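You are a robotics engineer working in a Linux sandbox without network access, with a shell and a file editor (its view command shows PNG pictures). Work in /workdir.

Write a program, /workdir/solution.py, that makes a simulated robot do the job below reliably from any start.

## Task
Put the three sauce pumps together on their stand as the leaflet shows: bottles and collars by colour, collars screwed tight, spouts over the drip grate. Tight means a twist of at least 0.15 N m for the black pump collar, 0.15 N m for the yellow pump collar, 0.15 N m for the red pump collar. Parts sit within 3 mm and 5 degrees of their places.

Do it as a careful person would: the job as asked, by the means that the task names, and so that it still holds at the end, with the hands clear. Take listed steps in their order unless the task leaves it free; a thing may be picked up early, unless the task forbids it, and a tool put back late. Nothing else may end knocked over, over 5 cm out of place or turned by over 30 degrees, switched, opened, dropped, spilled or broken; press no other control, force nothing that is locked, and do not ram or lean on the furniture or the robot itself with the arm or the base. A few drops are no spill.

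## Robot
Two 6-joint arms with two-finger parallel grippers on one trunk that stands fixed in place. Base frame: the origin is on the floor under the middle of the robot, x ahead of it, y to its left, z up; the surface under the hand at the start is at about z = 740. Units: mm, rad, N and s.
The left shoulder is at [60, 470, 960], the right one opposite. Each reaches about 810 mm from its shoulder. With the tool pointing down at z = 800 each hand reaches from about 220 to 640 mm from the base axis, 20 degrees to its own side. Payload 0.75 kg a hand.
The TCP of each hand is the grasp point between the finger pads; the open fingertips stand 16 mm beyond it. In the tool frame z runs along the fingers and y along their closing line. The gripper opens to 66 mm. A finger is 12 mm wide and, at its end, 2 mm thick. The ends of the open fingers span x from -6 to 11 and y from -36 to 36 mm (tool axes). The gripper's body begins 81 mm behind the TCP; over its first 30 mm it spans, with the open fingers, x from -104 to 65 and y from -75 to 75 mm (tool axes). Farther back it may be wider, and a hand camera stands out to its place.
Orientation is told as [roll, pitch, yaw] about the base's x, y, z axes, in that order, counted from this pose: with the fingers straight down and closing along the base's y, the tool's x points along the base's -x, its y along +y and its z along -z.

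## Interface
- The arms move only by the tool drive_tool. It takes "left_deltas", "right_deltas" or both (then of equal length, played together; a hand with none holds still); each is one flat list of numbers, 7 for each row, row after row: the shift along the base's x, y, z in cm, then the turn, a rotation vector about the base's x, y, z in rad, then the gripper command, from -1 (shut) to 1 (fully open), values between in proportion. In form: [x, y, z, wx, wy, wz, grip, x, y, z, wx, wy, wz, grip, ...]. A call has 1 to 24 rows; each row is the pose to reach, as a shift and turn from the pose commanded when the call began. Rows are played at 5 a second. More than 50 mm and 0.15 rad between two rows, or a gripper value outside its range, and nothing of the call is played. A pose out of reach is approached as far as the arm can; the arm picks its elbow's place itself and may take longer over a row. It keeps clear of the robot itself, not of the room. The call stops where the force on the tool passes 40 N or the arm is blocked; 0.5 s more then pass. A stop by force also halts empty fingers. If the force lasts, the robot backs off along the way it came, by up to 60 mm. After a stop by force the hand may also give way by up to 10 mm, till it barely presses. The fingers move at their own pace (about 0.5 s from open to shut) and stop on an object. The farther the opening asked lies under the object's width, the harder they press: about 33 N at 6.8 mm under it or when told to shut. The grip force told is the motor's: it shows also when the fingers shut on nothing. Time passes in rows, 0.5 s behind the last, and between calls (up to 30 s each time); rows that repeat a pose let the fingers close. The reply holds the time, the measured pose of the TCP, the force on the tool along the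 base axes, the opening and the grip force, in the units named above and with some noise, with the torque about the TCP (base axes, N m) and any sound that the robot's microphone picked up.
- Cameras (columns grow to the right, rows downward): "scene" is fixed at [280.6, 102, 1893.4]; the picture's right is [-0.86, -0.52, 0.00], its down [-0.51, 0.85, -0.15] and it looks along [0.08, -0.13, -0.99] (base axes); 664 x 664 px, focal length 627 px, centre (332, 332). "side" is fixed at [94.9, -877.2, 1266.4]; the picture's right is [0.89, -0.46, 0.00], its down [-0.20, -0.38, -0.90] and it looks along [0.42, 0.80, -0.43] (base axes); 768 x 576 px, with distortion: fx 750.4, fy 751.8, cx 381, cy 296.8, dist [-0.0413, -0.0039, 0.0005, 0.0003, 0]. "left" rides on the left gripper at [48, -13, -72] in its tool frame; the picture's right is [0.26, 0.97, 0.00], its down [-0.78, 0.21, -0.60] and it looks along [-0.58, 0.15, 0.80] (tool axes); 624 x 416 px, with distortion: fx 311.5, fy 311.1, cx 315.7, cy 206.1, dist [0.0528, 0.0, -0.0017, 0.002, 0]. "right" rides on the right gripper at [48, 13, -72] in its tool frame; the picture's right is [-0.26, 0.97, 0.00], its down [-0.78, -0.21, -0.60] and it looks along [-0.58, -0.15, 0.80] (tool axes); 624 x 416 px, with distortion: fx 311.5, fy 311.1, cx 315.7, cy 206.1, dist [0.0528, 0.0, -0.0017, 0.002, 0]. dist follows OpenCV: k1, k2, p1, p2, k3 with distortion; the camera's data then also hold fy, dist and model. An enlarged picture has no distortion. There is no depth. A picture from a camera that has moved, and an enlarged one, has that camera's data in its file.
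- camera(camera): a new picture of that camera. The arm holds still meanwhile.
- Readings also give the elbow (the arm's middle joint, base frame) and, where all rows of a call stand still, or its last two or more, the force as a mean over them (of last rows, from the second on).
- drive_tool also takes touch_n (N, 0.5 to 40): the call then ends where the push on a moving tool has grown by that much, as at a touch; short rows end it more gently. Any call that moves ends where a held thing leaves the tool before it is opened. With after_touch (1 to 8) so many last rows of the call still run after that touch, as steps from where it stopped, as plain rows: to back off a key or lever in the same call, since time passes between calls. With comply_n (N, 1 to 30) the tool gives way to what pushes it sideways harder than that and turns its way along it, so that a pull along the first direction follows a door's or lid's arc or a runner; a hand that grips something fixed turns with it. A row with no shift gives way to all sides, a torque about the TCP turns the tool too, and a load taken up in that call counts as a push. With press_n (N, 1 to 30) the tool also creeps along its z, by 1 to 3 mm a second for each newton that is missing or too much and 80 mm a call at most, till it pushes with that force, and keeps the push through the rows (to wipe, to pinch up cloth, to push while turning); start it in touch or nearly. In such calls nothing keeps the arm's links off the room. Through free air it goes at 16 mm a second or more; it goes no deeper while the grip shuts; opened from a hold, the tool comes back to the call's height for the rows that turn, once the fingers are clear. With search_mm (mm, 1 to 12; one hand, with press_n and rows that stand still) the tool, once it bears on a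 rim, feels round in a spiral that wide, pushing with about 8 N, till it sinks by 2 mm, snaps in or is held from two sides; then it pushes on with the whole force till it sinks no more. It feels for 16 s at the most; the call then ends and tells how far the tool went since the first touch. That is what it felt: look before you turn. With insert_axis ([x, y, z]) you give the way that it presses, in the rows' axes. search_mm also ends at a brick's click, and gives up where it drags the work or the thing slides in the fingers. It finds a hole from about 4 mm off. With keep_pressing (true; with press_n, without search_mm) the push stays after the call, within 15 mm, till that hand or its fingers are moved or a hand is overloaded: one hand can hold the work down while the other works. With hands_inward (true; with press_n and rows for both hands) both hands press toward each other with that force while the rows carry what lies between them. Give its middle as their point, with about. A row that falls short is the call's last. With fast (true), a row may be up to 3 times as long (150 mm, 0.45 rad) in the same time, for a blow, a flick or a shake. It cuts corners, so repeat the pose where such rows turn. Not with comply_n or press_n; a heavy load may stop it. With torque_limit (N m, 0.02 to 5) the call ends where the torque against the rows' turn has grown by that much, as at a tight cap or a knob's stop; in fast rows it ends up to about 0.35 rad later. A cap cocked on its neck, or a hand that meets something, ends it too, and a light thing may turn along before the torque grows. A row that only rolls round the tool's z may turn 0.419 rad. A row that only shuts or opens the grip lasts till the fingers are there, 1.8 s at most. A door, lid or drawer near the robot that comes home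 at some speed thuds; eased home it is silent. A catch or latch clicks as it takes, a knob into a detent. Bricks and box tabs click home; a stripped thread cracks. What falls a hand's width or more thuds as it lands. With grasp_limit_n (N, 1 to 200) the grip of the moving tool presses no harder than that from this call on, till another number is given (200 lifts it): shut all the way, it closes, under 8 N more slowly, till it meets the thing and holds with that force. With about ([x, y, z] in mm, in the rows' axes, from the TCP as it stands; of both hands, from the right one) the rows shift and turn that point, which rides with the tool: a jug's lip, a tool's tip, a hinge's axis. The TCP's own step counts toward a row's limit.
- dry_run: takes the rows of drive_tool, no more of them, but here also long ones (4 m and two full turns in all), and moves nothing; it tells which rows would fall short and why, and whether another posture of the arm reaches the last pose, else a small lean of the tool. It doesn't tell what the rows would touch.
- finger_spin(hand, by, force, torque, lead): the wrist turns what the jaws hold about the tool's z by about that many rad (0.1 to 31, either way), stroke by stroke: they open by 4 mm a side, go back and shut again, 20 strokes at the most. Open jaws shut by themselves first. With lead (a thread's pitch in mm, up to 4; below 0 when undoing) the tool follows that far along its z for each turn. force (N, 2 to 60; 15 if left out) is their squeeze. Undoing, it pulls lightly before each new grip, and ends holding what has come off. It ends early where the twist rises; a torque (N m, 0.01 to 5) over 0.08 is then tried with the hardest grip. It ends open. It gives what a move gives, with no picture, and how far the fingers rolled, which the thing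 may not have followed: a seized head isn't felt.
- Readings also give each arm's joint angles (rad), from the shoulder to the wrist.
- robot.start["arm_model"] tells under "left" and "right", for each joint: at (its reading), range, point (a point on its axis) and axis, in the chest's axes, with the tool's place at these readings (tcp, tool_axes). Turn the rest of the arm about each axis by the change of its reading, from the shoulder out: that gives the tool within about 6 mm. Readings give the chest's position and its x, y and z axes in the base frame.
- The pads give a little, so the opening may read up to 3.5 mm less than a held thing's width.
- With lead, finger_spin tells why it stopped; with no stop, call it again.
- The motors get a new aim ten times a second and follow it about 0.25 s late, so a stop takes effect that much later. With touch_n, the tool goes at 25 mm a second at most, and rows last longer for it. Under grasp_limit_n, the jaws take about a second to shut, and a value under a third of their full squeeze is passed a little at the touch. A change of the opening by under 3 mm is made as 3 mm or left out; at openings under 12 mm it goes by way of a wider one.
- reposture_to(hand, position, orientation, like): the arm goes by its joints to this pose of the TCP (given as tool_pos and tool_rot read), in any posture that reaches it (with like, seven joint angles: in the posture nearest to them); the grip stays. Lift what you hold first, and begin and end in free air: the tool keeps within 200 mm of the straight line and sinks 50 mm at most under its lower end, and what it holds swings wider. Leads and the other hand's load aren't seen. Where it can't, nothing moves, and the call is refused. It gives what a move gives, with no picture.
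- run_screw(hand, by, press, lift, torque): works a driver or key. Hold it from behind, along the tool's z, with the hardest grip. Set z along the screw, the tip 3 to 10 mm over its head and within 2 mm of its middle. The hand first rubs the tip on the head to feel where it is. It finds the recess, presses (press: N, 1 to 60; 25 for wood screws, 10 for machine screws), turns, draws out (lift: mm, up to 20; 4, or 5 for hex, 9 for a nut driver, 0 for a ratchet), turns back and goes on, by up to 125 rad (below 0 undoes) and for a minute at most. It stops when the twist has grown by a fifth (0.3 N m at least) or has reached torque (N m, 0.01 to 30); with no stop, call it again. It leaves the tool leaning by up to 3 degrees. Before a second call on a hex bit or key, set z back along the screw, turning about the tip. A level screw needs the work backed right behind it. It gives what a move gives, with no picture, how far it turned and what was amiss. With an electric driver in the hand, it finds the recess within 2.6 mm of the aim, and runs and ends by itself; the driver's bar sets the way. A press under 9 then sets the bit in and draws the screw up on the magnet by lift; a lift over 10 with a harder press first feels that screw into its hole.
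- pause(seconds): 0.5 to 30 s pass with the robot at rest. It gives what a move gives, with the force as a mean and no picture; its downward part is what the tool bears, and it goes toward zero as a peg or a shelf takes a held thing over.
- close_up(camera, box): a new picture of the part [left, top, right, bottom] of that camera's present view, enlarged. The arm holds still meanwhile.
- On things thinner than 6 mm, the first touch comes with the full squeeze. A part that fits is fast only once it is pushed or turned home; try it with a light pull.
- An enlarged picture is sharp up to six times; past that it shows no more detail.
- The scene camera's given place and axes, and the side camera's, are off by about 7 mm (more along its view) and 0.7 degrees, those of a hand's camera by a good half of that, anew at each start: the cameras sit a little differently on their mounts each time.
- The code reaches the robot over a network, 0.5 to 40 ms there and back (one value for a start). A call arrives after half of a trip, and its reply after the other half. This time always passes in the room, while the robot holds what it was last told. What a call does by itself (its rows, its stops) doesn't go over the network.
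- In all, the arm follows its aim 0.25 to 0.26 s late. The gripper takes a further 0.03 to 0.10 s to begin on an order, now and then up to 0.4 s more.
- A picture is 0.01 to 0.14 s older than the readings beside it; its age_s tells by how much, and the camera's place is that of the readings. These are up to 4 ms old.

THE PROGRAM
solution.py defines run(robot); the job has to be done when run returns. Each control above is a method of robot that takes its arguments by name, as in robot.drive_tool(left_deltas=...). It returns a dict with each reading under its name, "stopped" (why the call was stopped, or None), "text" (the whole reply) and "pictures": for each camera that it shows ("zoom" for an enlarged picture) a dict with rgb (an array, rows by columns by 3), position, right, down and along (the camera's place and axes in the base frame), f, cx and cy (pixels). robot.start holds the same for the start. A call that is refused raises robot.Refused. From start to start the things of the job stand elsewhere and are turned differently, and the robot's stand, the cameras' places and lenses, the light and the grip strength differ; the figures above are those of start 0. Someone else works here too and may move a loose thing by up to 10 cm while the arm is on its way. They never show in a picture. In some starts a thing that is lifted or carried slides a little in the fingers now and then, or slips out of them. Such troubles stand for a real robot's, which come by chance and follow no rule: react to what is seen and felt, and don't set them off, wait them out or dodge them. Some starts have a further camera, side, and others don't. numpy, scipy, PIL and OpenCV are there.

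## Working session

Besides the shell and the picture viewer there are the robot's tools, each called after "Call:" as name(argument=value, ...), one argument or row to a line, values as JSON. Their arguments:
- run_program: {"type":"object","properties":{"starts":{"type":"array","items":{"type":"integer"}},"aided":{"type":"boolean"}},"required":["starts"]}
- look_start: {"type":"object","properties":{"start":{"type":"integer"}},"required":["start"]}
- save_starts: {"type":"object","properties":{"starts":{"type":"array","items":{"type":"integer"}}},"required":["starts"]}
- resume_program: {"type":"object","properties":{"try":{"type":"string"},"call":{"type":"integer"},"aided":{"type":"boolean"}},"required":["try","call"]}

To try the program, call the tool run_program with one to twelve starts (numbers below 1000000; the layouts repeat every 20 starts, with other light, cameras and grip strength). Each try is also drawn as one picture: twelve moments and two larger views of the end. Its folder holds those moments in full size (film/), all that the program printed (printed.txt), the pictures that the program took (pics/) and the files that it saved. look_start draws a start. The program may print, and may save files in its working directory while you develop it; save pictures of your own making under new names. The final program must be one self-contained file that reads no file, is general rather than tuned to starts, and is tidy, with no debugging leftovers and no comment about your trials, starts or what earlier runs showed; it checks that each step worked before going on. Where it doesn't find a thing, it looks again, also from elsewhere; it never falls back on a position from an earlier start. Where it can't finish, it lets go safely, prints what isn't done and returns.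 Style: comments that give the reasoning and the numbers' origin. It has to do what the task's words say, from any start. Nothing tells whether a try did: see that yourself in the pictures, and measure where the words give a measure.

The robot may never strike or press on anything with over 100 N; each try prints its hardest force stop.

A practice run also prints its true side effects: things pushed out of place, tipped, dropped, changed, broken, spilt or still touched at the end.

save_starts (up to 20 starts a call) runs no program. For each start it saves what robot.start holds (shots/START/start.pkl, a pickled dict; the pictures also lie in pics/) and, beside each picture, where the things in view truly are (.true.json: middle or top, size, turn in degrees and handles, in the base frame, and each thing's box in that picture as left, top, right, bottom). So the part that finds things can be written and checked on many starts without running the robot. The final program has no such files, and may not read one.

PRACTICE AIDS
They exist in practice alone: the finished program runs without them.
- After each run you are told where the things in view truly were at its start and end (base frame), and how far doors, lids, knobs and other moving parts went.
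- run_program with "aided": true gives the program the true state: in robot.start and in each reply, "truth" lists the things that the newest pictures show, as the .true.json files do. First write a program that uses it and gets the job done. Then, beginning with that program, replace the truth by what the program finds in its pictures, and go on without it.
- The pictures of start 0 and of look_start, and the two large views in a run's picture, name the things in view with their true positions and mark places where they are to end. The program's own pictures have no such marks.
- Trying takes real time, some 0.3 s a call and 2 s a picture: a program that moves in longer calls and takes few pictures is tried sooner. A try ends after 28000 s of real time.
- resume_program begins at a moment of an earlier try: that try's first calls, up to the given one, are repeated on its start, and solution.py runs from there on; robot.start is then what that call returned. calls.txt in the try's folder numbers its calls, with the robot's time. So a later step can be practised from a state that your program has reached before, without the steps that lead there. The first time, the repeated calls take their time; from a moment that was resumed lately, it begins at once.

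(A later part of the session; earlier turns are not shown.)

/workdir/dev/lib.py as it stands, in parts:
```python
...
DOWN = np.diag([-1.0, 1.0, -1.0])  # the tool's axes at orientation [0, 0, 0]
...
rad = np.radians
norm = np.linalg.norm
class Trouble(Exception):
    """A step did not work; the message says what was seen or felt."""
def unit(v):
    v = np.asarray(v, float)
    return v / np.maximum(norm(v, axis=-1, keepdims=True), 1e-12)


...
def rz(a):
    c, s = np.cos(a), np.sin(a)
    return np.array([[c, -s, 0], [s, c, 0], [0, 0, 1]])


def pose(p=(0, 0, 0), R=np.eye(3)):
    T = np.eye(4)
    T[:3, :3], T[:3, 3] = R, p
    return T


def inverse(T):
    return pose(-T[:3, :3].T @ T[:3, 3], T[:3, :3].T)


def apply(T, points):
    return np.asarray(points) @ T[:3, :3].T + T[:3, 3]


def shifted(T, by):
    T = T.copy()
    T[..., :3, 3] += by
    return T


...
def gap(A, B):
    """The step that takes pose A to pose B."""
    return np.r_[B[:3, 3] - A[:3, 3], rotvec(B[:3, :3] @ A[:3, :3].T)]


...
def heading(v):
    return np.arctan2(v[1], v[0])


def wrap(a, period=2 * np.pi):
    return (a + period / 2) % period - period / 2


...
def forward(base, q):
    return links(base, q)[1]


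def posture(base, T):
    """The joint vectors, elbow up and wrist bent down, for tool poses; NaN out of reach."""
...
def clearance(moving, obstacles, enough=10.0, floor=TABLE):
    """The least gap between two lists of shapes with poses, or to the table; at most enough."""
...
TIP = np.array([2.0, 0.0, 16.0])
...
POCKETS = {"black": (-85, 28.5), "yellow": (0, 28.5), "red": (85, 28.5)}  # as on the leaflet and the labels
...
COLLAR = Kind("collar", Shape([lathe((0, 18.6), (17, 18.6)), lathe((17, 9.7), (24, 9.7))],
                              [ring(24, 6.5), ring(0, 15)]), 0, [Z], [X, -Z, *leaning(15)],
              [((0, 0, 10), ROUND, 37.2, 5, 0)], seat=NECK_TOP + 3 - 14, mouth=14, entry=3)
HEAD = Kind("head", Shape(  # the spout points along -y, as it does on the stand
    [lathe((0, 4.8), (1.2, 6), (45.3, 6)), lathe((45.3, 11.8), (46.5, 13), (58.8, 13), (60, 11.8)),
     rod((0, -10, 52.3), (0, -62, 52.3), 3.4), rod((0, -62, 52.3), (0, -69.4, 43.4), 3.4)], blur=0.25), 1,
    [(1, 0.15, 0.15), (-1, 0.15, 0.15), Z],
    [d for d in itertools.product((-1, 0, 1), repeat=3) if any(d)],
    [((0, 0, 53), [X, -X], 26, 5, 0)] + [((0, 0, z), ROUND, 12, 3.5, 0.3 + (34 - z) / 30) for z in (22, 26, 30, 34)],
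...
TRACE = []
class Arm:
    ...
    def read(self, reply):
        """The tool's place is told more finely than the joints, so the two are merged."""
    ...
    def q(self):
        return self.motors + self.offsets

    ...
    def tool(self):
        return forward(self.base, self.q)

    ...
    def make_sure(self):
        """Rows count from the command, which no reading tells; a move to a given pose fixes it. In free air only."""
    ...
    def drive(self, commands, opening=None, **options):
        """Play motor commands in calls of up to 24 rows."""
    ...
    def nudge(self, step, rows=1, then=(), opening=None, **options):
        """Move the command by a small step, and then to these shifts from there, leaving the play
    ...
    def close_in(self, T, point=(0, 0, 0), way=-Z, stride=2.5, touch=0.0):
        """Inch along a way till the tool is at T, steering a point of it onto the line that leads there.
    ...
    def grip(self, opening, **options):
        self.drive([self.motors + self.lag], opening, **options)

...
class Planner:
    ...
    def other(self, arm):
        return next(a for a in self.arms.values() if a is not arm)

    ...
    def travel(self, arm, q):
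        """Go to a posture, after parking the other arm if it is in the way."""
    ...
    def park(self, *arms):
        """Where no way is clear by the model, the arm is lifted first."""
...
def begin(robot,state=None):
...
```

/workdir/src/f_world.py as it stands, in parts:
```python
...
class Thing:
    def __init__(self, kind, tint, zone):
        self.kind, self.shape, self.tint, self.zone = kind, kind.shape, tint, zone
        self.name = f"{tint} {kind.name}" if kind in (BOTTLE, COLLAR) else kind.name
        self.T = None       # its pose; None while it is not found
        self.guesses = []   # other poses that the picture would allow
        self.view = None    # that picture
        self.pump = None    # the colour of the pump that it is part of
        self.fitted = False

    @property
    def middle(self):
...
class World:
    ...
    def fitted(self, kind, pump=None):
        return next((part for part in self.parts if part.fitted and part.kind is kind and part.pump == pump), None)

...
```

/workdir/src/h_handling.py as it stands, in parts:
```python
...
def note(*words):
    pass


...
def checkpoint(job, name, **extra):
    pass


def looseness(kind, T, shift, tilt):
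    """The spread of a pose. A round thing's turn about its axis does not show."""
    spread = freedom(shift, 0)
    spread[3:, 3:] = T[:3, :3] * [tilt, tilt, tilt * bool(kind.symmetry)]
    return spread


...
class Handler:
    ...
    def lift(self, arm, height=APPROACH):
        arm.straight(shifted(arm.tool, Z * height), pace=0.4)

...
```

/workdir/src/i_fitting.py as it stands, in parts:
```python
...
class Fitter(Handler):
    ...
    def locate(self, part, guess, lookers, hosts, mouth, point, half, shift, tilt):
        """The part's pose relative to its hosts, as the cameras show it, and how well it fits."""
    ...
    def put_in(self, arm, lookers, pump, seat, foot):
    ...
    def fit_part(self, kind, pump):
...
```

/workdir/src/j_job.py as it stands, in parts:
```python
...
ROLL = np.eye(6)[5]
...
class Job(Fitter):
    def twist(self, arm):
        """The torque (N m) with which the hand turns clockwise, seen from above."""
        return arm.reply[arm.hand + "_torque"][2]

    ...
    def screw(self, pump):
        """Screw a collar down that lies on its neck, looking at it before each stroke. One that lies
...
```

```bash
cd /workdir && cat src/i_fitting.py src/j_job.py dev/devtools.py dev/j1.py dev/j2.py build.sh
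```

```text
# ---------------------------------------------------------------------------
# Fitting the parts. The clearances are about half a millimetre, so the held
# part and its opening are seen together by both hands' cameras, from two sides.
# ---------------------------------------------------------------------------

class Fitter(Handler):
    def hosts(self, kind, pump):
        """What a part goes into; the first is the easier to see."""
        world = self.world
        below = {GUTTER: [], GRATE: [GUTTER], BOTTLE: [], BARREL: [BOTTLE], SPRING: [BOTTLE, BARREL],
                 COLLAR: [BOTTLE], HEAD: [BOTTLE, COLLAR]}[kind]
        return [world.stand] * (BOTTLE not in below) + [world.fitted(k, pump) for k in below]

    def targets(self, kind, pump):
        """The highest poses in which the part may be let go."""
        poses = shifted(self.world.seat(kind, pump) @ kind.turns(free=kind is HEAD), Z * (kind.mouth - kind.entry))
        if kind is HEAD:
            heads = [(part.shape, part.T) for part in self.world.parts if part.fitted and part.kind is HEAD]
            poses = poses[[clearance([(kind.shape, shifted(T, Z * -10))], heads, 8) >= 8 for T in poses]]
        return poses

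    def in_the_way(self, looker, *but):
        """All that may hide something from this hand's camera, except its own fingers."""
        loads = [arm.load for arm in self.arms.values()]
        held = [(arm.load.shape, arm.carried) for arm in self.arms.values() if arm.load and arm.load not in but]
        return self.world.shapes(*loads, *but) + held + self.planner.other(looker).body()[:4]

    def registered(self, looker, hosts, mouth, point, half):
        """A picture, moved along with the arm that took it so that the hosts are where it shows
        them; None if it does not show them. The cameras point up to a degree off; that turn is
        kept for the next picture from nearly the same posture."""
        picture = looker.picture(point, half)
        q, R = looker.aim
        moved = min(np.abs(looker.q - q).max() / 0.3, 1) ** 0.5
        picture.move(turn_about(mouth, R if moved < 1 else np.eye(3)))
        for host in hosts:
            shape, others, first = host.kind.landmark, self.in_the_way(looker, host), host is hosts[0]
            if first:
                T = fit(shape, host.T, [picture], freedom(0.5 + 2.5 * moved, 0.002 + 0.01 * moved), others)
            else:
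                T = polish(shape, host.T, [picture], freedom([0.5, 0.5, 0.2], 0.0005), others, (1.0, 0.7, 0.5, 0.4))
            score, M = picture.agreement(shape, T, others), host.T @ inverse(T)
            note("  register", looker.hand, host.name, round(score, 2), apply(M, mouth) - mouth, rotvec(M[:3, :3]) * 57)
            if first and score < 0.25:
                show("unregistered", [picture], [(shape, T)])
                return None
            if score >= 0.25:
                picture.move(M)
                looker.base = looker.base + apply(M, mouth) - mouth
        looker.base_at_stand = looker.base
        looker.aim = looker.q, picture.T[:3, :3] @ (looker.tool @ looker.mount)[:3, :3].T
        return picture

    def locate(self, part, guess, lookers, hosts, mouth, point, half, shift, tilt):
        """The part's pose relative to its hosts, as the cameras show it, and how well it fits."""
        pictures = []
        for looker in lookers:
            if picture := self.registered(looker, hosts, mouth, point, half):
                pictures.append((looker, picture))
        if not pictures:
            raise Trouble(f"the {hosts[0].name} is not where it was")
        guess = guess()
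        for looker, picture in pictures:
            # The gutter's shape is solid, and would hide the grate that lies in it.
            picture.blockers += self.in_the_way(looker, part, *hosts[1:] * (part.kind is GRATE))
        pictures, shape = [picture for _, picture in pictures], part.kind.landmark
        T = untwisted(part.kind, fit(shape, guess, pictures, looseness(part.kind, guess, shift, tilt)), guess)
        scores = np.array([picture.agreement(shape, T) for picture in pictures])
        note("  locate", part.name, scores, gap(guess, T) * [1, 1, 1, 57, 57, 57])
        show("locate", pictures, [(shape, T)] + [(host.kind.landmark, host.T) for host in hosts])
        return T, scores.max()

    def sight(self, arm, lookers, hosts, seat, slack):
        """Find how the held part stands to the opening that it goes into."""
        part = arm.load
        mouth, middle = seat[:3, 3] + Z * part.kind.mouth, apply(arm.carried, part.shape.middle)
        half = max(norm(middle - mouth) / 2 + part.shape.radius * 0.8 + 10, 45) * (1.5 if part.kind is BOTTLE else 1)
        T, score = self.locate(part, lambda: arm.carried, lookers, hosts, mouth, (mouth + middle) / 2, half,
                               slack, min(slack / part.shape.radius, 0.12))
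        if score < 0.25:
            raise Trouble(f"the {part.name} is not in the fingers as it was")
        arm.grasp = inverse(T) @ arm.tool
        note("sight", part.name, "to seat", gap(T, seat) * [1, 1, 1, 57, 57, 57])

    def observer_for(self, arm, marks, distance):
        """Bring the other hand's camera to see these points from the side; those that can look."""
        observer = self.planner.other(arm)
        q, cost = self.planner.viewpoint(observer, marks, distance, 1.1, unit((marks.mean(0) - (arm.tool @ arm.mount)[:3, 3]) * [1, 1, 0]))
        note("observer", cost)
        if q is None:
            return [arm]
        self.planner.travel(observer, q)
        return [arm, observer]

    def insert(self, arm, pump):
        world, planner, part = self.world, self.planner, arm.load
        kind, hosts = part.kind, self.hosts(part.kind, pump)
        for each in self.arms.values():
            each.base = each.base_at_stand
        targets = self.targets(kind, pump)
        costs = planner.place_costs(arm, arm.grasp[None], targets, kind.entry + 20)[0]
        if kind is HEAD:
            costs += 0.2 * np.array([angle(T[:3, 0], world.stand.T[:3, 0]) for T in targets])
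        target = next((targets[k] for k in np.argsort(costs) if costs[k] < np.inf
                       and planner.room_at(arm, part, targets[k], arm.grasp, arm.width)), None)
        if target is None:
            raise Trouble(f"the {part.name} cannot be put in as it is held")
        if target[2, 2] < 0:  # a spring's ends are alike, so the lower one is called its foot
            flip = pose(2 * part.shape.middle, rx(np.pi))
            target, arm.grasp = target @ flip, flip @ arm.grasp
        seat = shifted(target, Z * (kind.entry - kind.mouth))
        over = shifted(seat, Z * kind.mouth)
        planner.travel(arm, posture(arm.base, shifted(over, Z * 20) @ arm.grasp))
        foot = part.shape.corners[part.shape.corners[:, 2] < 3][::3]
        lookers = self.observer_for(arm, np.vstack([apply(shifted(over, Z * up), foot) for up in (2, 10)]), 170 + part.shape.radius / 2)
        checkpoint(self, "above", arm=arm.hand, pump=pump, seat=seat, lookers=[a.hand for a in lookers], foot=foot)
        self.put_in(arm, lookers, pump, seat, foot)

    def put_in(self, arm, lookers, pump, seat, foot):
        world, planner, part = self.world, self.planner, arm.load
        kind, hosts = part.kind, self.hosts(part.kind, pump)
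        over = shifted(seat, Z * kind.mouth)
        for attempt in range(8):
            self.sight(arm, lookers, hosts, seat, 3 if attempt == 0 else 2)
            arm.close_in(shifted(over, Z * (16 if kind in (GUTTER, GRATE) else 12)) @ arm.grasp, apply(inverse(arm.grasp), foot.mean(0)), stride=4)
            self.sight(arm, lookers, hosts, seat, 1.2)
            if kind in (GUTTER, GRATE):
                self.hook_in(arm, seat, foot)
                break
            # It is let go as low as the fingers can come.
            height = next((h for h in np.arange((THREAD - 1.5) * (kind is COLLAR), kind.mouth - kind.entry) if planner.hand_fits(
                arm, shifted(seat, Z * h) @ arm.grasp, min(arm.width + 8, OPEN), world.shapes(part))), kind.mouth - kind.entry)
            TRACE.clear()
            left = arm.close_in(shifted(seat, Z * height) @ arm.grasp, apply(inverse(arm.grasp), foot.mean(0)), stride=5 if kind is BARREL else 2,
                                touch=kind.mouth - height + 2)
            note("  down", left, [(*(t[:3] + Z * (height - kind.mouth)).round(1).tolist(), round(float(t[-1]))) for t in TRACE])
            self.sight(arm, lookers, hosts, seat, 1.5)
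            depth = over[2, 3] - (apply(arm.carried, foot) - apply(seat, foot))[:, 2].mean() - seat[2, 3]
            note("  depth", depth, "wanted", kind.mouth - height)
            if depth > kind.entry - 1.7:
                break
            self.lift(arm, 22 + max(depth, 0))
        else:
            raise Trouble(f"the {part.name} does not go in")
        checkpoint(self, "in", arm=arm.hand, pump=pump, seat=seat, lookers=[a.hand for a in lookers], foot=foot)
        self.let_go(arm, sweep=kind in (GUTTER, GRATE, COLLAR))
        self.check(part, lookers, pump, seat)

    def hook_in(self, arm, seat, foot):
        """A long part's place is seen well across it but poorly along it. So the end that the
        camera sees goes in first, 4 mm short, and is slid against the end of the opening. A light
        grip lets the part swivel when that end lands, so that it does not bend the wrist aside."""
        kind = arm.load.kind
        ahead = -seat[:3, 0] * np.sign(seat[:3, 0] @ arm.tool[:3, 0])
        across = np.cross(Z, ahead)
        tilted = shifted(turn_about(seat[:3, 3], rotation(across * (kind.mouth + 1.5) / kind.shape.half[0])) @ seat, -4 * ahead)
        arm.close_in(shifted(tilted, Z * (2 * kind.mouth + 3)) @ arm.grasp, stride=1.5)
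        note("  hook", gap(arm.carried, tilted) * [1, 1, 1, 57, 57, 57])
        arm.grip(0, grasp_limit_n=5)
        arm.close_in(shifted(tilted, Z * kind.mouth) @ arm.grasp, stride=2, touch=kind.mouth)
        arm.nudge(np.r_[9 * ahead + across * (gap(arm.carried, seat)[:3] @ across), 0, 0, 0], rows=4)
        note("  slid", gap(arm.carried, seat) * [1, 1, 1, 57, 57, 57], arm.width)

    def check(self, part, lookers, pump, seat):
        kind, hosts = part.kind, self.hosts(part.kind, pump)
        part.T = seat
        top = apply(seat, part.shape.middle) + Z * part.shape.half[2] * 0.6
        T, score = self.locate(part, lambda: seat, lookers, hosts, top, top, max(part.shape.radius + 10, 45),
                               [1.5, 1.5, 4], min(3 / part.shape.radius, 0.08))
        note("check", part.name, score, gap(seat, T) * [1, 1, 1, 57, 57, 57])
        part.fitted, part.pump = True, pump

    def fit_part(self, kind, pump):
        world, planner = self.world, self.planner
        parts = [part for part in world.parts if part.kind is kind and not part.fitted and part.T is not None
                 and (part.tint not in POCKETS or kind is GUTTER or part.tint == pump)]
        if not parts:
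            raise Trouble(f"no {kind.name} is in sight")
        targets, lift = self.targets(kind, pump), kind.entry + 20
        plans = [planner.plan(part, targets, lift) for part in parts]
        note("plans", [p and (p.arm.hand, round(float(p.cost), 2)) for p in plans])
        part, plan = min(zip(parts, plans), key=lambda pair: pair[1].cost if pair[1] else np.inf)
        for _ in range(3):
            picture = self.look_at(part, [plan.arm] if plan else self.arms.values())
            plan = planner.plan(part, targets, lift)
            if plan:
                break
            self.regrasp(part, targets, lift)
        else:
            raise Trouble(f"no hand can bring the {part.name} to its place")
        self.take(plan, picture)
        self.lift(plan.arm)
        self.insert(plan.arm, pump)


# ---------------------------------------------------------------------------
# Screwing the collars, turning the spouts, and the job as a whole
# ---------------------------------------------------------------------------

ROLL = np.eye(6)[5]
TIGHT = 0.3  # N m as read: the 0.15 asked for, and as much again for the wrist's friction and the noise
STEPS = [(GUTTER, None), (GRATE, None), *itertools.product((BOTTLE, BARREL, SPRING, COLLAR, HEAD), POCKETS)]


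class Job(Fitter):
    def twist(self, arm):
        """The torque (N m) with which the hand turns clockwise, seen from above."""
        return arm.reply[arm.hand + "_torque"][2]

    def stroke(self, arm):
        """Roll the wrist through its range, following the thread down. It tells whether the collar
        came tight. Fingers that slip for long walk off the collar, so once the twist rises it goes
        by single rows; wrist, pads and bottle take up one such row with about 0.4 N m."""
        width, rising = arm.width, False
        while arm.q[5] < 2.3:
            step = 0.13 * (ROLL + np.linalg.solve(jacobian(arm.q), np.r_[Z * -PITCH / (2 * np.pi), 0, 0, 0]))
            if rising:
                arm.drive([arm.motors + arm.lag + 0.1 * ROLL] * 3)
            else:
                with contextlib.suppress(Trouble):
                    arm.drive(list(arm.motors + arm.lag + np.arange(1, 11)[:, None] * step), torque_limit=0.15)
            note("   turn", rising, arm.q[5], self.twist(arm), arm.lag[5], arm.width, arm.reply["stopped"])
            if arm.width < width - 2:
                raise Trouble("the fingers slipped off the collar")
            if rising and self.twist(arm) > TIGHT:
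                return True
            rising = bool(arm.reply["stopped"]) or self.twist(arm) > 0.16
        return False

    def screw(self, pump):
        """Screw a collar down that lies on its neck, looking at it before each stroke. One that lies
        cocked is levelled by fingers that close softly along its lean; then it drops onto the thread."""
        world, planner = self.world, self.planner
        collar, seat, hosts = world.fitted(COLLAR, pump), world.seat(COLLAR, pump), self.hosts(COLLAR, pump)
        neck = seat[:3, 3]
        arm = min(self.arms.values(), key=lambda arm: norm((neck - arm.base_at_stand)[:2]))
        arm.base, arm.opening, tight = arm.base_at_stand, 54, False
        planner.park(planner.other(arm))

        def over(height, roll):
            """Straight down, with the fingertips 7 mm above the lower rim of a collar that high."""
            return np.r_[posture(arm.base, pose(neck + Z * (height + 7 + TIP[2]), DOWN))[:5], roll]

        planner.travel(arm, over(THREAD + 22, -2.6))
        for _ in range(10):
            T, score = self.locate(collar, lambda: collar.T, [arm], hosts, neck, neck, 55, [1.2, 1.2, 3], 0.15)
            note("check", "collar", score, gap(seat, T) * [1, 1, 1, 57, 57, 57])
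            if score < 0.25:
                raise Trouble(f"the {collar.name} is not on its neck")
            collar.T, height = T, T[2, 3] - neck[2]
            if tight and height < 2.5:
                collar.T, collar.done = seat, True
                return
            cocked = angle(T[:3, 2], Z) > 0.1 or height > THREAD + 2.2
            roll = -2.6 + cocked * ((heading(arm.tool[:3, 1]) - heading(T[:3, 2]) + arm.q[5] + 2.6) % np.pi)
            arm.roll(roll)
            arm.close_in(forward(arm.base, over(np.clip(height, 0, THREAD), roll)), stride=3)
            note("  miss", cocked, roll, gap(arm.tool, forward(arm.base, over(np.clip(height, 0, THREAD), roll))), arm.tool[:3, 1], T[:3, 2])
            arm.grip(0, grasp_limit_n=3 if cocked else 17)
            tight = not cocked and 34 < arm.width < 38.2 and self.stroke(arm)
            if tight and getattr(self,'extra',0): self.extra(arm)
            arm.grip(54, grasp_limit_n=200)
            self.lift(arm, 22)
            arm.make_sure()
        raise Trouble(f"the {collar.name} does not screw down")


# ---- dev only ----
import pickle, time, os, sys
class Rec:
    """Wraps the robot: logs calls, times and truth."""
    def __init__(self, robot):
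        self._r=robot; self.start=robot.start; self.Refused=robot.Refused; self.n=0; self.log=open('trace.txt','a'); self.t=robot.start.get('t',0); self.truth=robot.start.get('truth')
    def __getattr__(self,name):
        f=getattr(self._r,name)
        def call(**kw):
            self.n+=1
            r=f(**kw)
            self.t=r.get('t',self.t)
            if r.get('truth'): self.truth=r['truth']
            extra=[l for l in r['text'].split('\n') if not l.startswith(('left_','right_','t:','chest','left joints allow','right joints allow'))]
            opts={k:(v if not k.endswith('deltas') else len(v)//7) for k,v in kw.items() if k not in('box','like','orientation')}
            hs=[h for h in SIDE if h+'_deltas' in kw or kw.get('hand')==h]
            st=' '.join(f"{h[0]}:{r[h+'_tool_pos']} F{r[h+'_wrist_force']} w{r[h+'_width']}" for h in hs if h+'_tool_pos' in r)
            self.log.write(f"#{self.n} t{self.t} {name} {opts} {st} {r['stopped'] or ''} {extra if name not in ('camera','close_up') else ''}\n"); self.log.flush()
            return r
        return call
def plain(o):
    if isinstance(o,Picture): return {'__pic__':{k:plain(v) for k,v in o.__dict__.items() if k in ('T','focal','centre','rgb','size','motors','tool','hand','width','hands')}}
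    if isinstance(o,dict): return {k:plain(v) for k,v in o.items()}
    if isinstance(o,(list,tuple)): return [plain(v) for v in o]
    return o
def unplain(o):
    if isinstance(o,dict) and '__pic__' in o:
        p=Picture.__new__(Picture); p.__dict__.update(o['__pic__']); p.blockers=[]; p.known=[]; p.covered=[]; p.white=None
        if hasattr(p,'K'): p.focal=p.K[0,0]; p.centre=p.K[:2,2]-.5+(.5*p.focal/311.5 if hasattr(p,'hand') else 0)
        if hasattr(p,'tool'): p.blockers=fingers(p.tool,p.width)
        return p
    if isinstance(o,dict): return {k:unplain(v) for k,v in o.items()}
    if isinstance(o,list): return [unplain(v) for v in o]
    return o
def save(name,obj):
    pickle.dump(plain(obj),open(name+'.pkl','wb'))
def load(f): return unplain(pickle.load(open(f,'rb')))
def cal_state(scene,arms): return dict(scene=scene.whole.T,**{h:(a.offsets,a.mount,a.told_mount) for h,a in arms.items()})
np.set_printoptions(precision=2,suppress=True,linewidth=170)

_log=None; _shown=0; _robot=None
def note(*words):
    global _log
    if _log is None: _log=open('log.txt','a')
    print(f"[{_robot.n if _robot else 0} t{_robot.t if _robot else 0:.0f} c{time.process_time():.0f}]",*words,file=_log,flush=True)
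def drawn(P,items,count=900):
    im=np.uint8(255*(P.rgb/255)**.8)
    for k,(s,T) in enumerate(items):
        pts,_=P.outline(s,T,[o for j,o in enumerate(items) if j!=k],count if k==0 else count//2)
        for u in P.pixels(pts): im[int(np.clip(round(u[1]),0,im.shape[0]-1)),int(np.clip(round(u[0]),0,im.shape[1]-1))]=(0,255,0) if k==0 else (0,200,255)
    return im
def show(name,pictures,shapes):
    global _shown
    _shown+=1; os.makedirs('show',exist_ok=True); tag=f'show/{_robot.n if _robot else 0:04d}_{name}'
    cv2.imwrite(tag+'.jpg',np.hstack([drawn(P,shapes) for P in pictures])[:,:,::-1],[cv2.IMWRITE_JPEG_QUALITY,90])
    pickle.dump(dict(pics=[(cv2.imencode('.png',P.rgb)[1],P.focal,P.centre,P.T,[(ALLSHAPES.index(s),T) for s,T in P.blockers]) for P in pictures],
                     shapes=[(ALLSHAPES.index(s),T) for s,T in shapes],
                     world=[(ALLSHAPES.index(s),T) for s,T in _robot.job.world.shapes()] if _robot else []),open(tag+'.pkl','wb'))
KINDS=[STAND,GUTTER,GRATE,BOTTLE,BARREL,SPRING,COLLAR,HEAD,BOARD,RACK,LEAFLET]
ALLSHAPES=[k.shape for k in KINDS]+FINGERS+[PALM,ARM_TUBE]+[k.landmark for k in KINDS]
def unshow(f):
    d=pickle.load(open(f,'rb')); g=lambda l:[(ALLSHAPES[i],T) for i,T in l]
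    return [Picture(cv2.imdecode(b,1),f,c,T,g(bl)) for b,f,c,T,bl in d['pics']],g(d['shapes']),g(d['world'])
def checkpoint(job,name,**extra):
    w=job.world; os.makedirs('state',exist_ok=True)
    arms={h:{k:(w.things.index(v) if isinstance(v,Thing) else v) for k,v in a.__dict__.items() if k not in('robot','lens','reply')} for h,a in job.arms.items()}
    things=[{k:(bool(v) if k=='view' else v) for k,v in t.__dict__.items() if k not in('kind','shape')} for t in w.things]
    lens={h:(a.lens.focal,a.lens.centre,a.lens.size) for h,a in job.arms.items()}
    W=job.scene.whole
    pickle.dump(dict(arms=arms,things=things,lens=lens,front=w.front,scene=(W.focal,W.centre,W.size,W.T),extra=extra,truth=_robot.truth),open(f'state/{_robot.n:04d}_{name}.pkl','wb'))
    note('CHECKPOINT',name,_robot.n)
def restore(robot,f):
    d=pickle.load(open(f,'rb')); job=Job.__new__(Job); job.robot=robot
    blank=lambda f,c,size,T: Picture(np.zeros((size[1],size[0],3),np.uint8),f,c,T)
    job.scene=SceneCamera.__new__(SceneCamera); job.scene.robot=robot; job.scene.whole=blank(*d['scene'])
    job.world=w=World(job.scene,d['things'][0]['T']); w.front=d['front']
    for t,s in zip(w.things,d['things']): t.__dict__.update(s)
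    job.arms={}
    for h,s in d['arms'].items():
        a=job.arms[h]=Arm.__new__(Arm); a.__dict__.update(s); a.robot=robot; a.sure=s.get('sure',False); a.way=s.get('way',np.zeros(6)); a.lens=blank(*d['lens'][h],np.eye(4))
        a.load=None if a.load is None else w.things[a.load]
    job.planner=Planner(w,job.arms)
    return job,d['extra']
def begin(robot,state=None):
    global _robot
    _robot=robot=Rec(robot)
    if state:
        robot.n=int(os.path.basename(state)[:4]); job,extra=restore(robot,state)
    else: job,extra=Job(robot),{}
    robot.job=job
    return job,extra

_note=note
def note(*words):
    if words and words[0] in('sight','check') and _robot and _robot.truth:
        w=_robot.job.world; t={}
        S=[i for i in _robot.truth if i['name']=='sauce stand']
        key=words[1].split()[-1]
        if S: _robot.S=S[0]
        S=getattr(_robot,'S',None)
        if S:
            near=[i for i in _robot.truth if key in i['name'] and norm(np.subtract(i['centre'],S['centre'])[:2])<150]
            words+=('TRUE',[(np.round(rz(-rad(S['yaw']))@(np.subtract(i['centre'],[*S['centre'][:2],740])),1).tolist(),i['yaw']-S['yaw'],i['tilt']) for i in near],)
    _note(*words)
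def run(robot):
    job,_=begin(robot)
    job.prepare(); checkpoint(job,'surveyed')
    job.place_stand(); checkpoint(job,'stand')
    for kind,pump in STEPS[:12]:
        try: job.fit_part(kind,pump)
        except Trouble as t:
            note('TROUBLE',t)
            if any(a.load for a in job.arms.values()): return
            job.survey(); job.fit_part(kind,pump)
        checkpoint(job,f'{kind.name}_{pump}')
import glob
def run(robot):
    run_,call,upto=open('/workdir/dev/resume.txt').read().split()
    f=sorted(glob.glob(f'/workdir/runs/{run_}/state/{int(call):04d}_*.pkl'))[0]
    job,e=begin(robot,f); A=job.arms; name=f.split('_')[-1][:-4]
    try:
        if name=='above': job.put_in(A[e['arm']],[A[h] for h in e['lookers']],e['pump'],e['seat'],e['foot'])
        for kind,pump in STEPS[:int(upto)]:
            if job.world.fitted(kind,pump): continue
            try: job.fit_part(kind,pump)
            except Trouble as t:
                note('TROUBLE',t)
                if any(a.load for a in job.arms.values()): raise
                job.survey(); job.fit_part(kind,pump)
            checkpoint(job,f'{kind.name}-{pump}')
    except Trouble as t:
        note('TROUBLE',t); checkpoint(job,'trouble')
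#!/bin/bash
# ./build.sh            -> final solution.py ; ./build.sh exp.py -> dev solution with experiment
cd /workdir
cat src/*.py dev/devtools.py > dev/lib.py
if [ -z "$1" ]; then cat src/*.py > solution.py; else cat dev/lib.py "$@" > solution.py; fi
python3 -m py_compile solution.py && rm -rf __pycache__
```

```bash
cd /workdir && cat src/e_calibration.py dev/e14.py dev/e15.py dev/sh.py; ls runs | tail -20; ls start0/pics
```

```text
# ---------------------------------------------------------------------------
# Calibration. The hands lie degrees off their readings, but constant offsets of
# the joints and of the cameras' mounts explain that to a third of a pixel. They
# are found by looking at the leaflet's print from several postures.
# ---------------------------------------------------------------------------

class SceneCamera:
    def __init__(self, robot):
        self.robot = robot
        self.whole = Picture.of(robot.start["pictures"]["scene"], told_pose(robot.start["pictures"]["scene"]))

    def enlarged(self, box):
        return Picture.of(self.robot.close_up(camera="scene", box=box)["pictures"]["zoom"], self.whole.T)

    def picture(self, centre=None, half=None):
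        """The whole view, or an enlargement that shows half (mm) to all sides of a point."""
        return self.enlarged(self.whole.box(centre, half))

    def tiles(self, low, high):
        """Fourfold enlargements that cover a rectangle of the table."""
        xs, ys = np.meshgrid(*np.linspace(low, high, 30).T)
        pixels = self.whole.pixels(np.column_stack([xs.ravel(), ys.ravel(), np.full(xs.size, TABLE + 30)]))
        size = self.whole.size / 4
        return [self.enlarged(np.r_[cell * size, (cell + 1) * size].tolist())
                for cell in np.unique(pixels[self.whole.inside(pixels)] // size, axis=0)]


def grey(rgb):
    return cv2.normalize(cv2.cvtColor(rgb, cv2.COLOR_RGB2GRAY), None, 0, 255, cv2.NORM_MINMAX)


def find_leaflet(picture):
    """The middle of the densest cluster of corners behind the parts: that is the print."""
    corners = cv2.goodFeaturesToTrack(grey(picture.rgb), 1500, 0.02, 3).reshape(-1, 2)
    points = picture.on_plane(corners, Z * (TABLE + 100))
    points = points[(points[:, 0] > 600) & (np.abs(points[:, 1]) < 600)]
    if len(points) < 50:
        raise Trouble("the leaflet is not in the scene camera's picture")
    middle = points[np.argmax([(norm(points - p, axis=1) < 130).sum() for p in points])]
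    for _ in range(5):
        middle = points[norm(points - middle, axis=1) < 200].mean(0)
    return middle


class Calibration:
    # Unknowns: the leaflet's plane (lean, heading, x), the scene camera's error, then for each
    # arm its joints' offsets and its camera's error. Their spreads are the robot's stated ones.
    SPREAD = np.r_[0.2, 0.3, 60, [7] * 3, [0.01] * 3,
                   np.tile(np.r_[0.02, 0.008, 0.008, 0.04, 0.04, 0.04, [3] * 3, [0.006] * 3], 2)]

    def __init__(self, scene, arms):
        self.scene, self.arms = scene, arms
        self.told = scene.whole.T
        self.middle = find_leaflet(scene.picture())
        self.print = scene.picture(self.middle, 250)
        self.grey = grey(self.print.rgb)
        self.sift = cv2.SIFT_create(1500, contrastThreshold=0.02)
        self.keys = self.sift.detectAndCompute(self.grey, None)
        self.views = []
        self.x = np.zeros(len(self.SPREAD))

    def plane(self, x):
        lean, turn = rad(60) + x[0], x[1]
        return self.middle + X * x[2], rz(turn) @ ry(-lean) @ Z

    def on_leaflet(self, pixels, x):
        self.print.T = nudged(self.told, x[3:9])
        return self.print.on_plane(pixels, *self.plane(x))

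    def of_arm(self, hand, x):
        own = x[9:21] if hand == "left" else x[21:33]
        return own[:6], nudged(self.arms[hand].told_mount, own[6:])

    def predicted(self, picture, pixels, x):
        offsets, mount = self.of_arm(picture.hand, x)
        picture.T = forward(SHOULDER[picture.hand], picture.motors + offsets) @ mount
        return picture.pixels(self.on_leaflet(pixels, x))

    def match(self, picture):
        """Corners of the print and where this picture shows them; None if too few are found."""
        square = self.print.pixels(self.middle) + 100 * np.float32([[-1, -1], [1, -1], [1, 1], [-1, 1]])
        H = cv2.getPerspectiveTransform(np.float32(square), np.float32(self.predicted(picture, square, self.x)))
        view = grey(picture.rgb)

        def warped():
            return cv2.warpPerspective(view, H, self.grey.shape[::-1], flags=cv2.WARP_INVERSE_MAP | cv2.INTER_CUBIC)

        keys, descriptors = self.sift.detectAndCompute(warped(), None)
        if len(keys) < 20:
            return None
        pairs = [a for a, b in cv2.BFMatcher().knnMatch(descriptors, self.keys[1], 2) if a.distance < 0.85 * b.distance]
        here = np.array([self.keys[0][m.trainIdx].pt for m in pairs]).reshape(-1, 2)
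        there = np.array([keys[m.queryIdx].pt for m in pairs]).reshape(-1, 2)
        if len(here) < 14:
            return None
        correction, good = cv2.findHomography(here, there, cv2.USAC_MAGSAC, 3.0, maxIters=20000)
        if correction is None or good.sum() < 12:
            return None
        H = H @ correction
        # Key points are coarse; patches of the print, correlated, are good to a tenth of a pixel.
        soft = cv2.GaussianBlur(self.grey, (0, 0), 1.2)
        corners = cv2.goodFeaturesToTrack(soft, 400, 0.05, 8).reshape(-1, 2).astype(int)
        corners = corners[self.print.inside(corners, 20)]
        for _ in range(2):
            flat, found = warped(), []
            for u, v in corners:
                s = cv2.matchTemplate(flat[v - 18:v + 19, u - 18:u + 19], soft[v - 12:v + 13, u - 12:u + 13],
                                      cv2.TM_CCOEFF_NORMED)
                j, i = np.unravel_index(s.argmax(), s.shape)
                if s[j, i] > 0.8 and 0 < i < 12 and 0 < j < 12:
                    found.append([u, v, u + i - 6 + peak(*s[j, i - 1:i + 2]), v + j - 6 + peak(*s[j - 1:j + 2, i])])
            if len(found) < 50:
                return None
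            here, there = np.array(found)[:, :2], cv2.perspectiveTransform(np.array(found)[None, :, 2:], H)[0]
            H, good = cv2.findHomography(here, there, cv2.RANSAC, 0.7)
            if H is None or good.sum() < 45:
                return None
        keep = np.flatnonzero(good)
        keep = keep[np.linspace(0, len(keep) - 1, 40).astype(int)]
        return picture, here[keep], there[keep]

    def misses(self, x):
        return [self.predicted(picture, here, x) - there for picture, here, there in self.views]

    def solve(self):
        def residuals(y):
            # A view's corners share most of their error, so each counts as good to one pixel only.
            return np.concatenate([m.ravel() for m in self.misses(y * self.SPREAD)] + [y])

        self.x = least_squares(residuals, self.x / self.SPREAD, max_nfev=12).x * self.SPREAD
        self.scene.whole.T = nudged(self.told, self.x[3:9])
        for hand, arm in self.arms.items():
            arm.offsets, arm.mount = self.of_arm(hand, self.x)

    def station(self, arm, place, roll):
        """The arm's camera at this place relative to the leaflet, with the print in the upper
        half of its picture, which the fingers leave free."""
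        middle = self.plane(self.x)[0]
        eye = np.array([middle[0] - place[0], SIDE[arm.hand] * place[1], place[2]])
        camera = frame(middle - eye, np.cross(Z, middle - eye)) @ rz(SIDE[arm.hand] * roll) @ rx(-0.3)
        q = posture(arm.base, pose(eye, camera) @ inverse(arm.mount))
        return q if workable(q) else None

    def leaflet(self):
        """The leaflet's pose: the middle of its foot, from the print's outermost corners."""
        point, normal = self.plane(self.x)
        R = frame(Z, -normal)
        corners = self.on_leaflet(np.vstack([here for _, here, _ in self.views]), self.x)
        across = (corners - point) @ R[:, 1]
        foot = point + R[:, 1] * (across.min() + across.max()) / 2 + Z * (TABLE - point[2])
        return pose(foot + R[:, 0] * ((point - foot) @ normal / (R[:, 0] @ normal)), R)

    def run(self):
        # Back from the leaflet, out to the arm's side, height, and roll. These bend each joint
        # differently, and keep the fingers 60 mm over the bottles and the hands apart.
        stations = [(430, 380, 1090, 0.0), (300, 430, 1060, -0.7), (230, 300, 1120, 0.5), (330, 190, 1030, -0.5),
                    (440, 170, 1100, 0.6), (470, 260, 1030, -0.2), (350, 300, 1180, 0.8), (300, 220, 1100, 0.0),
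                    (400, 320, 1040, 0.4), (360, 260, 1130, -0.4)]
        for *place, roll in stations:
            moves = {arm: [q] for arm in self.arms.values() if (q := self.station(arm, place, roll)) is not None}
            if not moves:
                continue
            follow_together(moves)
            matches = [self.match(arm.picture()) for arm in moves]
            self.views += [m for m in matches if m]
            counts = [sum(view[0].hand == hand for view in self.views) for hand in self.arms]
            if any(matches) and (max(counts) <= 2 or min(counts) >= 6):
                self.solve()
            if min(counts) >= 6:
                break
        if min(sum(view[0].hand == hand for view in self.views) for hand in self.arms) < 4:
            raise Trouble("the hands' cameras did not see the leaflet often enough")
        self.solve()
def _run(robot):
    job,e=begin(robot,'/workdir/runs/038_start5/state/0774_laid-red.pkl'); A=job.arms; robot=job.robot; w=job.world; P=job.planner
    def extra(arm):
        arm.grip(0,grasp_limit_n=200)
        for k in range(4):
            arm.drive([arm.motors+arm.lag+0.05*ROLL]*3); note('extra',arm.q[5],job.twist(arm),arm.lag[5],arm.width,[l for l in arm.reply['text'].split('\n') if 'heard' in l])
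    job.extra=extra; pump='red'; c=w.fitted(COLLAR,pump); c.T=shifted(c.T,Z*6)
    job.screw(pump); checkpoint(job,f'collar-{pump}')
    P.park(*A.values())
    for y in (-90,30,150):
        p=job.scene.picture(apply(w.leaflet.T,[40,-y,70]),70); cv2.imwrite(f'leaf{y}.png',p.rgb[:,:,::-1])
    job.fit_part(HEAD,'black'); checkpoint(job,f'head-black')
def run(robot):
    try: _run(robot)
    except Exception as e:
        import traceback; note(traceback.format_exc())
def _run(robot):
    job,e=begin(robot,'/workdir/runs/038_start5/state/0754_above.pkl'); A=job.arms; robot=job.robot; w=job.world; P=job.planner
    arm=A[e['arm']]; lookers=[A[h] for h in e['lookers']]; seat=e['seat']; kind=COLLAR; hosts=job.hosts(kind,e['pump']); foot=e['foot']
    over=shifted(seat,Z*kind.mouth); rng=np.random.default_rng(0)
    def depth(tag):
        job.sight(arm,lookers,hosts,seat,2); g=gap(arm.carried,over); note('RESULT',tag,'depth %.1f'%g[2],g[:2],g[3:5]*57,'press',arm.pressing,'stand',[i['centre'] for i in robot.truth if 'stand' in i['name']]); return g[2]
    for trial in range(10):
        job.sight(arm,lookers,hosts,seat,3); pt=apply(inverse(arm.grasp),foot.mean(0))
        arm.close_in(shifted(over,Z*12)@arm.grasp,pt,stride=4); job.sight(arm,lookers,hosts,seat,1.2); pt=apply(inverse(arm.grasp),foot.mean(0))
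        if trial%2==0:
            arm.close_in(shifted(seat,Z*4.5)@arm.grasp,pt,stride=2,touch=11.5)
            d=depth('peck')
            for k in range(2):
                if d>5.3: break
                u=unit(arm.tool[:3,1]*[1,1,0]); u=rz(k*np.pi/2)@u
                arm.nudge(np.zeros(6),then=[u*s for s in (2,4,6,6,4,2,0,-2,-4,-6,-6,-4,-2,0,2,4,2,0)]); d=depth('rub')
        else:
            u=unit(arm.tool[:3,1]*[1,1,0]); R=rotation(np.cross(Z,u)*0.17)   # side u goes down
            tilted=shifted(turn_about(over[:3,3],R)@over,u*1.5)
            arm.close_in(shifted(tilted,Z*-5)@arm.grasp,pt,stride=2,touch=8); depth('tilted')
            arm.nudge(np.r_[-u*7,0,0,0],rows=4); depth('slid')
            arm.close_in(shifted(seat,Z*4.5-u*2)@arm.grasp,pt,stride=2,touch=0); depth('levelled')
        job.lift(arm,28)
def run(robot):
    try: _run(robot)
    except Exception as e:
        import traceback; note(traceback.format_exc())
import sys,glob,cv2,numpy as np
run=sys.argv[1]; ims=[]
for n in sys.argv[2:]:
    for f in sorted(glob.glob(f'/workdir/runs/{run}/show/{int(n):04d}_*.jpg')):
        im=cv2.imread(f)
        for k in range(0,im.shape[1],624):
            p=im[:416,k:k+624].copy(); cv2.putText(p,f.split('/')[-1][:-4],(4,16),0,.55,(255,255,255),2); ims.append(cv2.copyMakeBorder(p,0,416-p.shape[0],0,624-p.shape[1],0))
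cols=2 if len(ims)<=4 else 3
while len(ims)%cols: ims.append(0*ims[0])
cv2.imwrite('/workdir/pics/a.png',np.vstack([np.hstack(ims[k:k+cols]) for k in range(0,len(ims),cols)]))
026_start0
026_start3
026_start5
026_start6
027_start0
027_start3
027_start5
028_start5
029_start5
030_start5
031_start5
032_start5
033_start5
034_start5
035_start5
036_start5
037_start5
038_start5
039_start5
040_start5
000_left.json
000_left.png
000_right.json
000_right.png
000_scene.json
000_scene.png
000_side.json
000_side.png
```

View /workdir/start0/pics/000_scene.png

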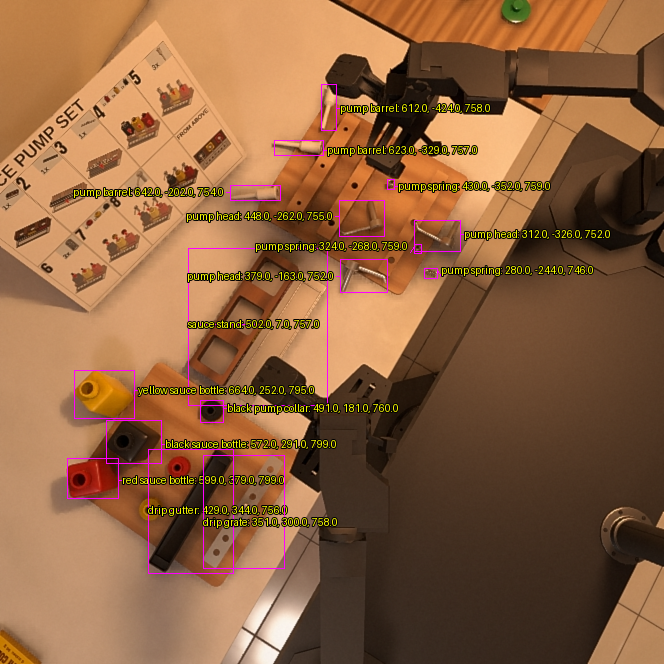

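```bash
cd /workdir && ls runs/021_start5/pics | head -20; ls pics | head -50; ls runs/039_start5 runs/038_start5
```

```text
000_left.json
000_left.png
000_right.json
000_right.png
000_scene.json
000_scene.png
000_side.json
000_side.png
004_zoom.json
004_zoom.png
005_zoom.json
005_zoom.png
009_zoom.json
009_zoom.png
010_zoom.json
010_zoom.png
012_zoom.json
012_zoom.png
013_zoom.json
013_zoom.png
a.png
b.png
c.png
d0.png
d1.png
d14.png
d16.png
d2.png
d3.png
d4.png
d5.png
d6.png
d7.png
d8.png
d9.png
m0.png
m1.png
m2.png
m3.png
m4.png
runs/038_start5:
calls.txt
film
film.png
log.txt
pics
printed.txt
show
solution.py
state
trace.txt

runs/039_start5:
calls.txt
film
film.png
log.txt
pics
printed.txt
show
solution.py
trace.txt
```

```bash
cd /workdir && python3 -c "
import cv2
a=cv2.imread('runs/021_start5/pics/005_zoom.png'); print(a.shape)
cv2.imwrite('pics/a.png',cv2.resize(a,None,fx=1.8,fy=1.8,interpolation=cv2.INTER_CUBIC))"
```

```text
(664, 664, 3)
```

View /workdir/pics/a.png

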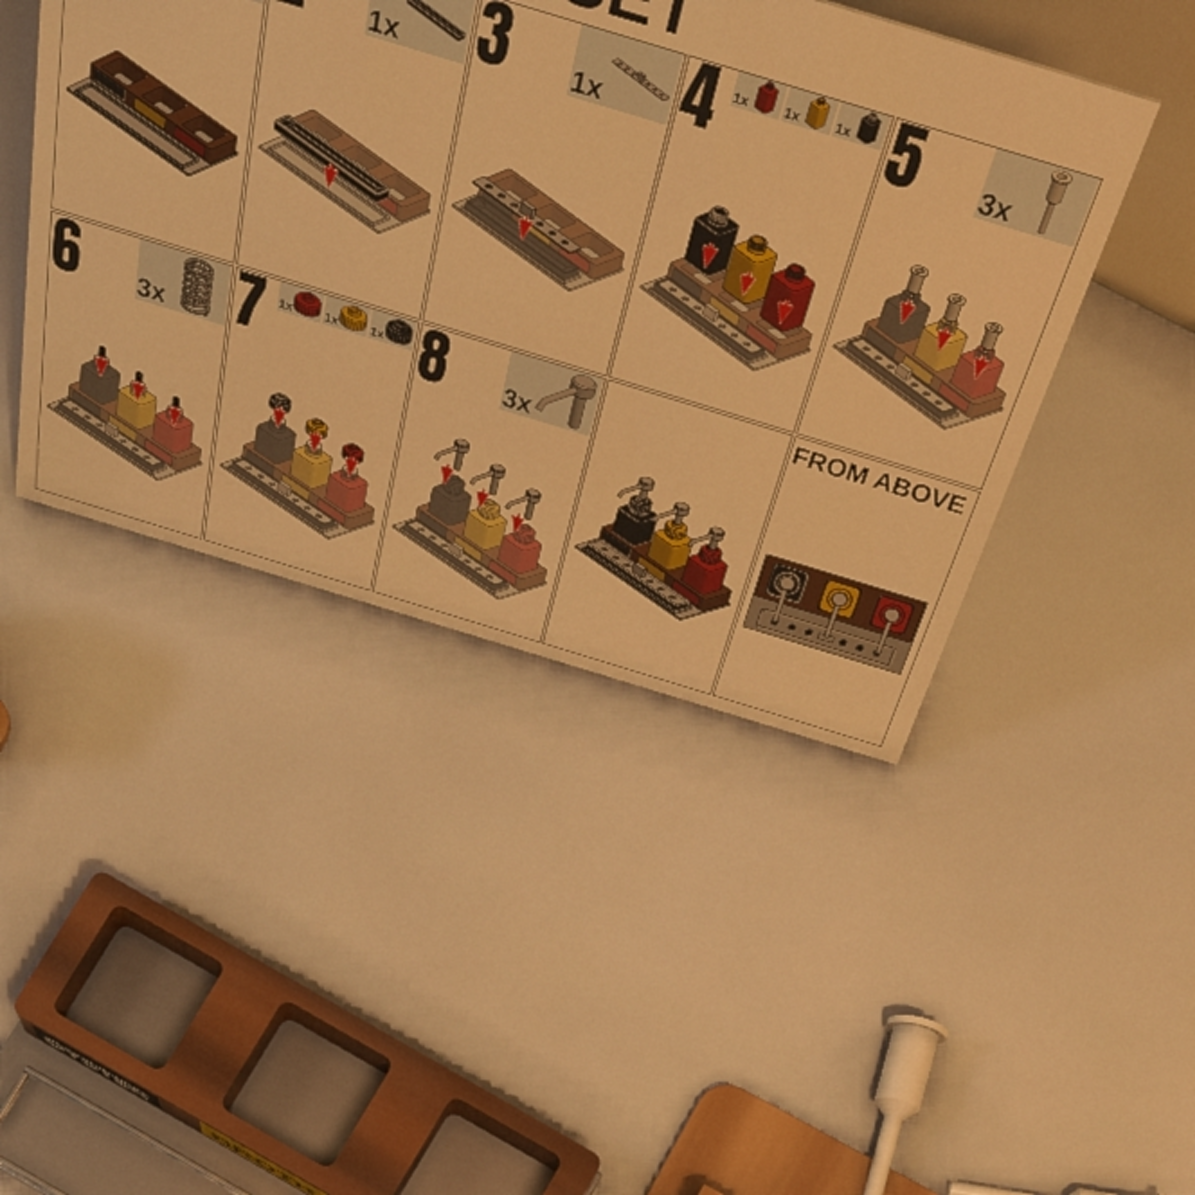

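```bash
cd /workdir
python3 - <<'E'
import re
p='src/i_fitting.py'; s=open(p).read()
s=s.replace('''            note("  down", left, [(*(t[:3] + Z * (height - kind.mouth)).round(1).tolist(), round(float(t[-1]))) for t in TRACE])
''','''            note("  down", left, [(*(t[:3] + Z * (height - kind.mouth)).round(1).tolist(), round(float(t[-1]))) for t in TRACE])
            if kind is COLLAR:
                self.rub_on(arm, shifted(seat, Z * height), foot)
''')
s=s.replace('''    def hook_in(self''','''    def rub_on(self, arm, goal, foot):
        """A collar goes over the barrel's flange easily, but mostly lands on the rim of the neck. It is
        rubbed to and fro, which centres it against the flange, till it drops. The bottle gives by 3 mm."""
        across = unit(arm.tool[:3, 1] * [1, 1, 0])
        for turn in np.arange(6) * np.pi / 2:
            left = arm.close_in(goal @ arm.grasp, apply(inverse(arm.grasp), foot.mean(0)), stride=1.5, touch=10)
            note("  rub", left, arm.pressing)
            if left < 3:
                return
            arm.nudge(np.zeros(6), then=[rz(turn) @ across * s for s in (2, 4, 6, 6, 4, 2, 0, -2, -4, -6, -6, -4, -2, 0, 2, 4, 2, 0)])

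    def hook_in(self''')
s=s.replace('''        part.fitted, part.pump = True, pump
''','''        part.fitted, part.pump = True, pump
        if kind in (COLLAR, HEAD):
            part.T = T
''')
open(p,'w').write(s)
p='src/f_world.py'; s=open(p).read()
s=s.replace('''        self.fitted = False
''','''        self.fitted = False
        self.done = False   # a fitted collar is yet to be screwed down, and a head to be turned
''')
open(p,'w').write(s)
p='src/j_job.py'; s=open(p).read()
s+='''
    def swing(self, head, seat):
        """The turn that brings a spout over the grate: the short way, unless another head is in that."""
        heads = [(part.shape, part.T) for part in self.world.parts if part.fitted and part.kind is HEAD and part is not head]
        short = wrap(heading(seat[:3, 0]) - heading(head.T[:3, 0]))
        free = all(clearance([(head.shape, seat @ pose(R=rz(-a)))], heads, 3) >= 3 for a in np.linspace(0, short, 25)[:-2])
        return short if free else short - np.sign(short) * 2 * np.pi

    def aim_spout(self, pump):
        world, planner = self.world, self.planner
        head, seat, hosts = world.fitted(HEAD, pump), world.seat(HEAD, pump), self.hosts(HEAD, pump)
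        cap = seat[:3, 3] + Z * 48
        arm = min(self.arms.values(), key=lambda arm: norm((cap - arm.base_at_stand)[:2]))
        arm.base, arm.opening = arm.base_at_stand, 50
        planner.park(planner.other(arm))

        def over(height, roll):
            return np.r_[posture(arm.base, pose(cap + Z * (height + TIP[2]), DOWN))[:5], roll]

        def stroke():
            by = np.clip(self.swing(head, seat), -2.5, 2.5)
            return by, by / 2 + wrap(heading(forward(0, over(0, 0))[:3, 1]) - heading(head.T[:3, 0]) - by / 2, np.pi)

        planner.travel(arm, over(20, stroke()[1]))
        for _ in range(6):
            T, score = self.locate(head, lambda: head.T, [arm], hosts, seat[:3, 3], cap, 70, [1.2, 1.2, 2], [0.03, 0.03, 0.15])
            note("check", "head", score, gap(seat, T) * [1, 1, 1, 57, 57, 57])
            if score < 0.25:
                raise Trouble(f"the head is not on the {pump} pump")
            head.T = T
            by, roll = stroke()
            if abs(by) < rad(1.8):
                head.done = True
                return
            if abs(roll - arm.q[5]) > 0.2:
                arm.roll(roll)
            arm.close_in(forward(arm.base, over(0, arm.q[5])), stride=3)
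            arm.grip(0, grasp_limit_n=6)
            goal = arm.q[5] - by
            arm.roll(goal)
            note("  turned", by, arm.width, arm.q[5] - goal)
            arm.grip(50, grasp_limit_n=200)
            self.lift(arm, 20)
            arm.make_sure()
        raise Trouble(f"the spout of the {pump} pump does not stay over the grate")
'''
open(p,'w').write(s)
p='src/h_handling.py'; s=open(p).read()
s=s.replace("spread[3:, 3:] = T[:3, :3] * [tilt, tilt, tilt * bool(kind.symmetry)]","spread[3:, 3:] = T[:3, :3] * tilt * [1, 1, bool(kind.symmetry)]")
open(p,'w').write(s)
E
ls runs/038_start5/state
cat > dev/e16.py <<'E'
def _run(robot):
    job,e=begin(robot,'/workdir/runs/038_start5/state/0754_above.pkl'); A=job.arms; robot=job.robot; w=job.world; P=job.planner
    job.put_in(A[e['arm']],[A[h] for h in e['lookers']],e['pump'],e['seat'],e['foot']); checkpoint(job,'laid-red')
    def extra(arm):
        arm.grip(0,grasp_limit_n=200)
        for k in range(4):
            arm.drive([arm.motors+arm.lag+0.05*ROLL]*3); note('extra',arm.q[5],job.twist(arm),arm.lag[5],arm.width,[l for l in arm.reply['text'].split('\n') if 'heard' in l])
    job.extra=extra
    job.screw('red'); checkpoint(job,'collar-red')
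    for pump in POCKETS:
        job.fit_part(HEAD,pump); checkpoint(job,f'head-{pump}')
        job.aim_spout(pump); checkpoint(job,f'aimed-{pump}')
    P.park(*A.values())
def run(robot):
    try: _run(robot)
    except Exception as e:
        import traceback; note(traceback.format_exc())
E
./build.sh dev/e16.py
```

```text
0579_above.pkl
0600_in.pkl
0605_laid-black.pkl
0655_collar-black.pkl
0671_above.pkl
0688_in.pkl
0693_laid-yellow.pkl
0740_collar-yellow.pkl
0754_above.pkl
0769_in.pkl
0774_laid-red.pkl
```

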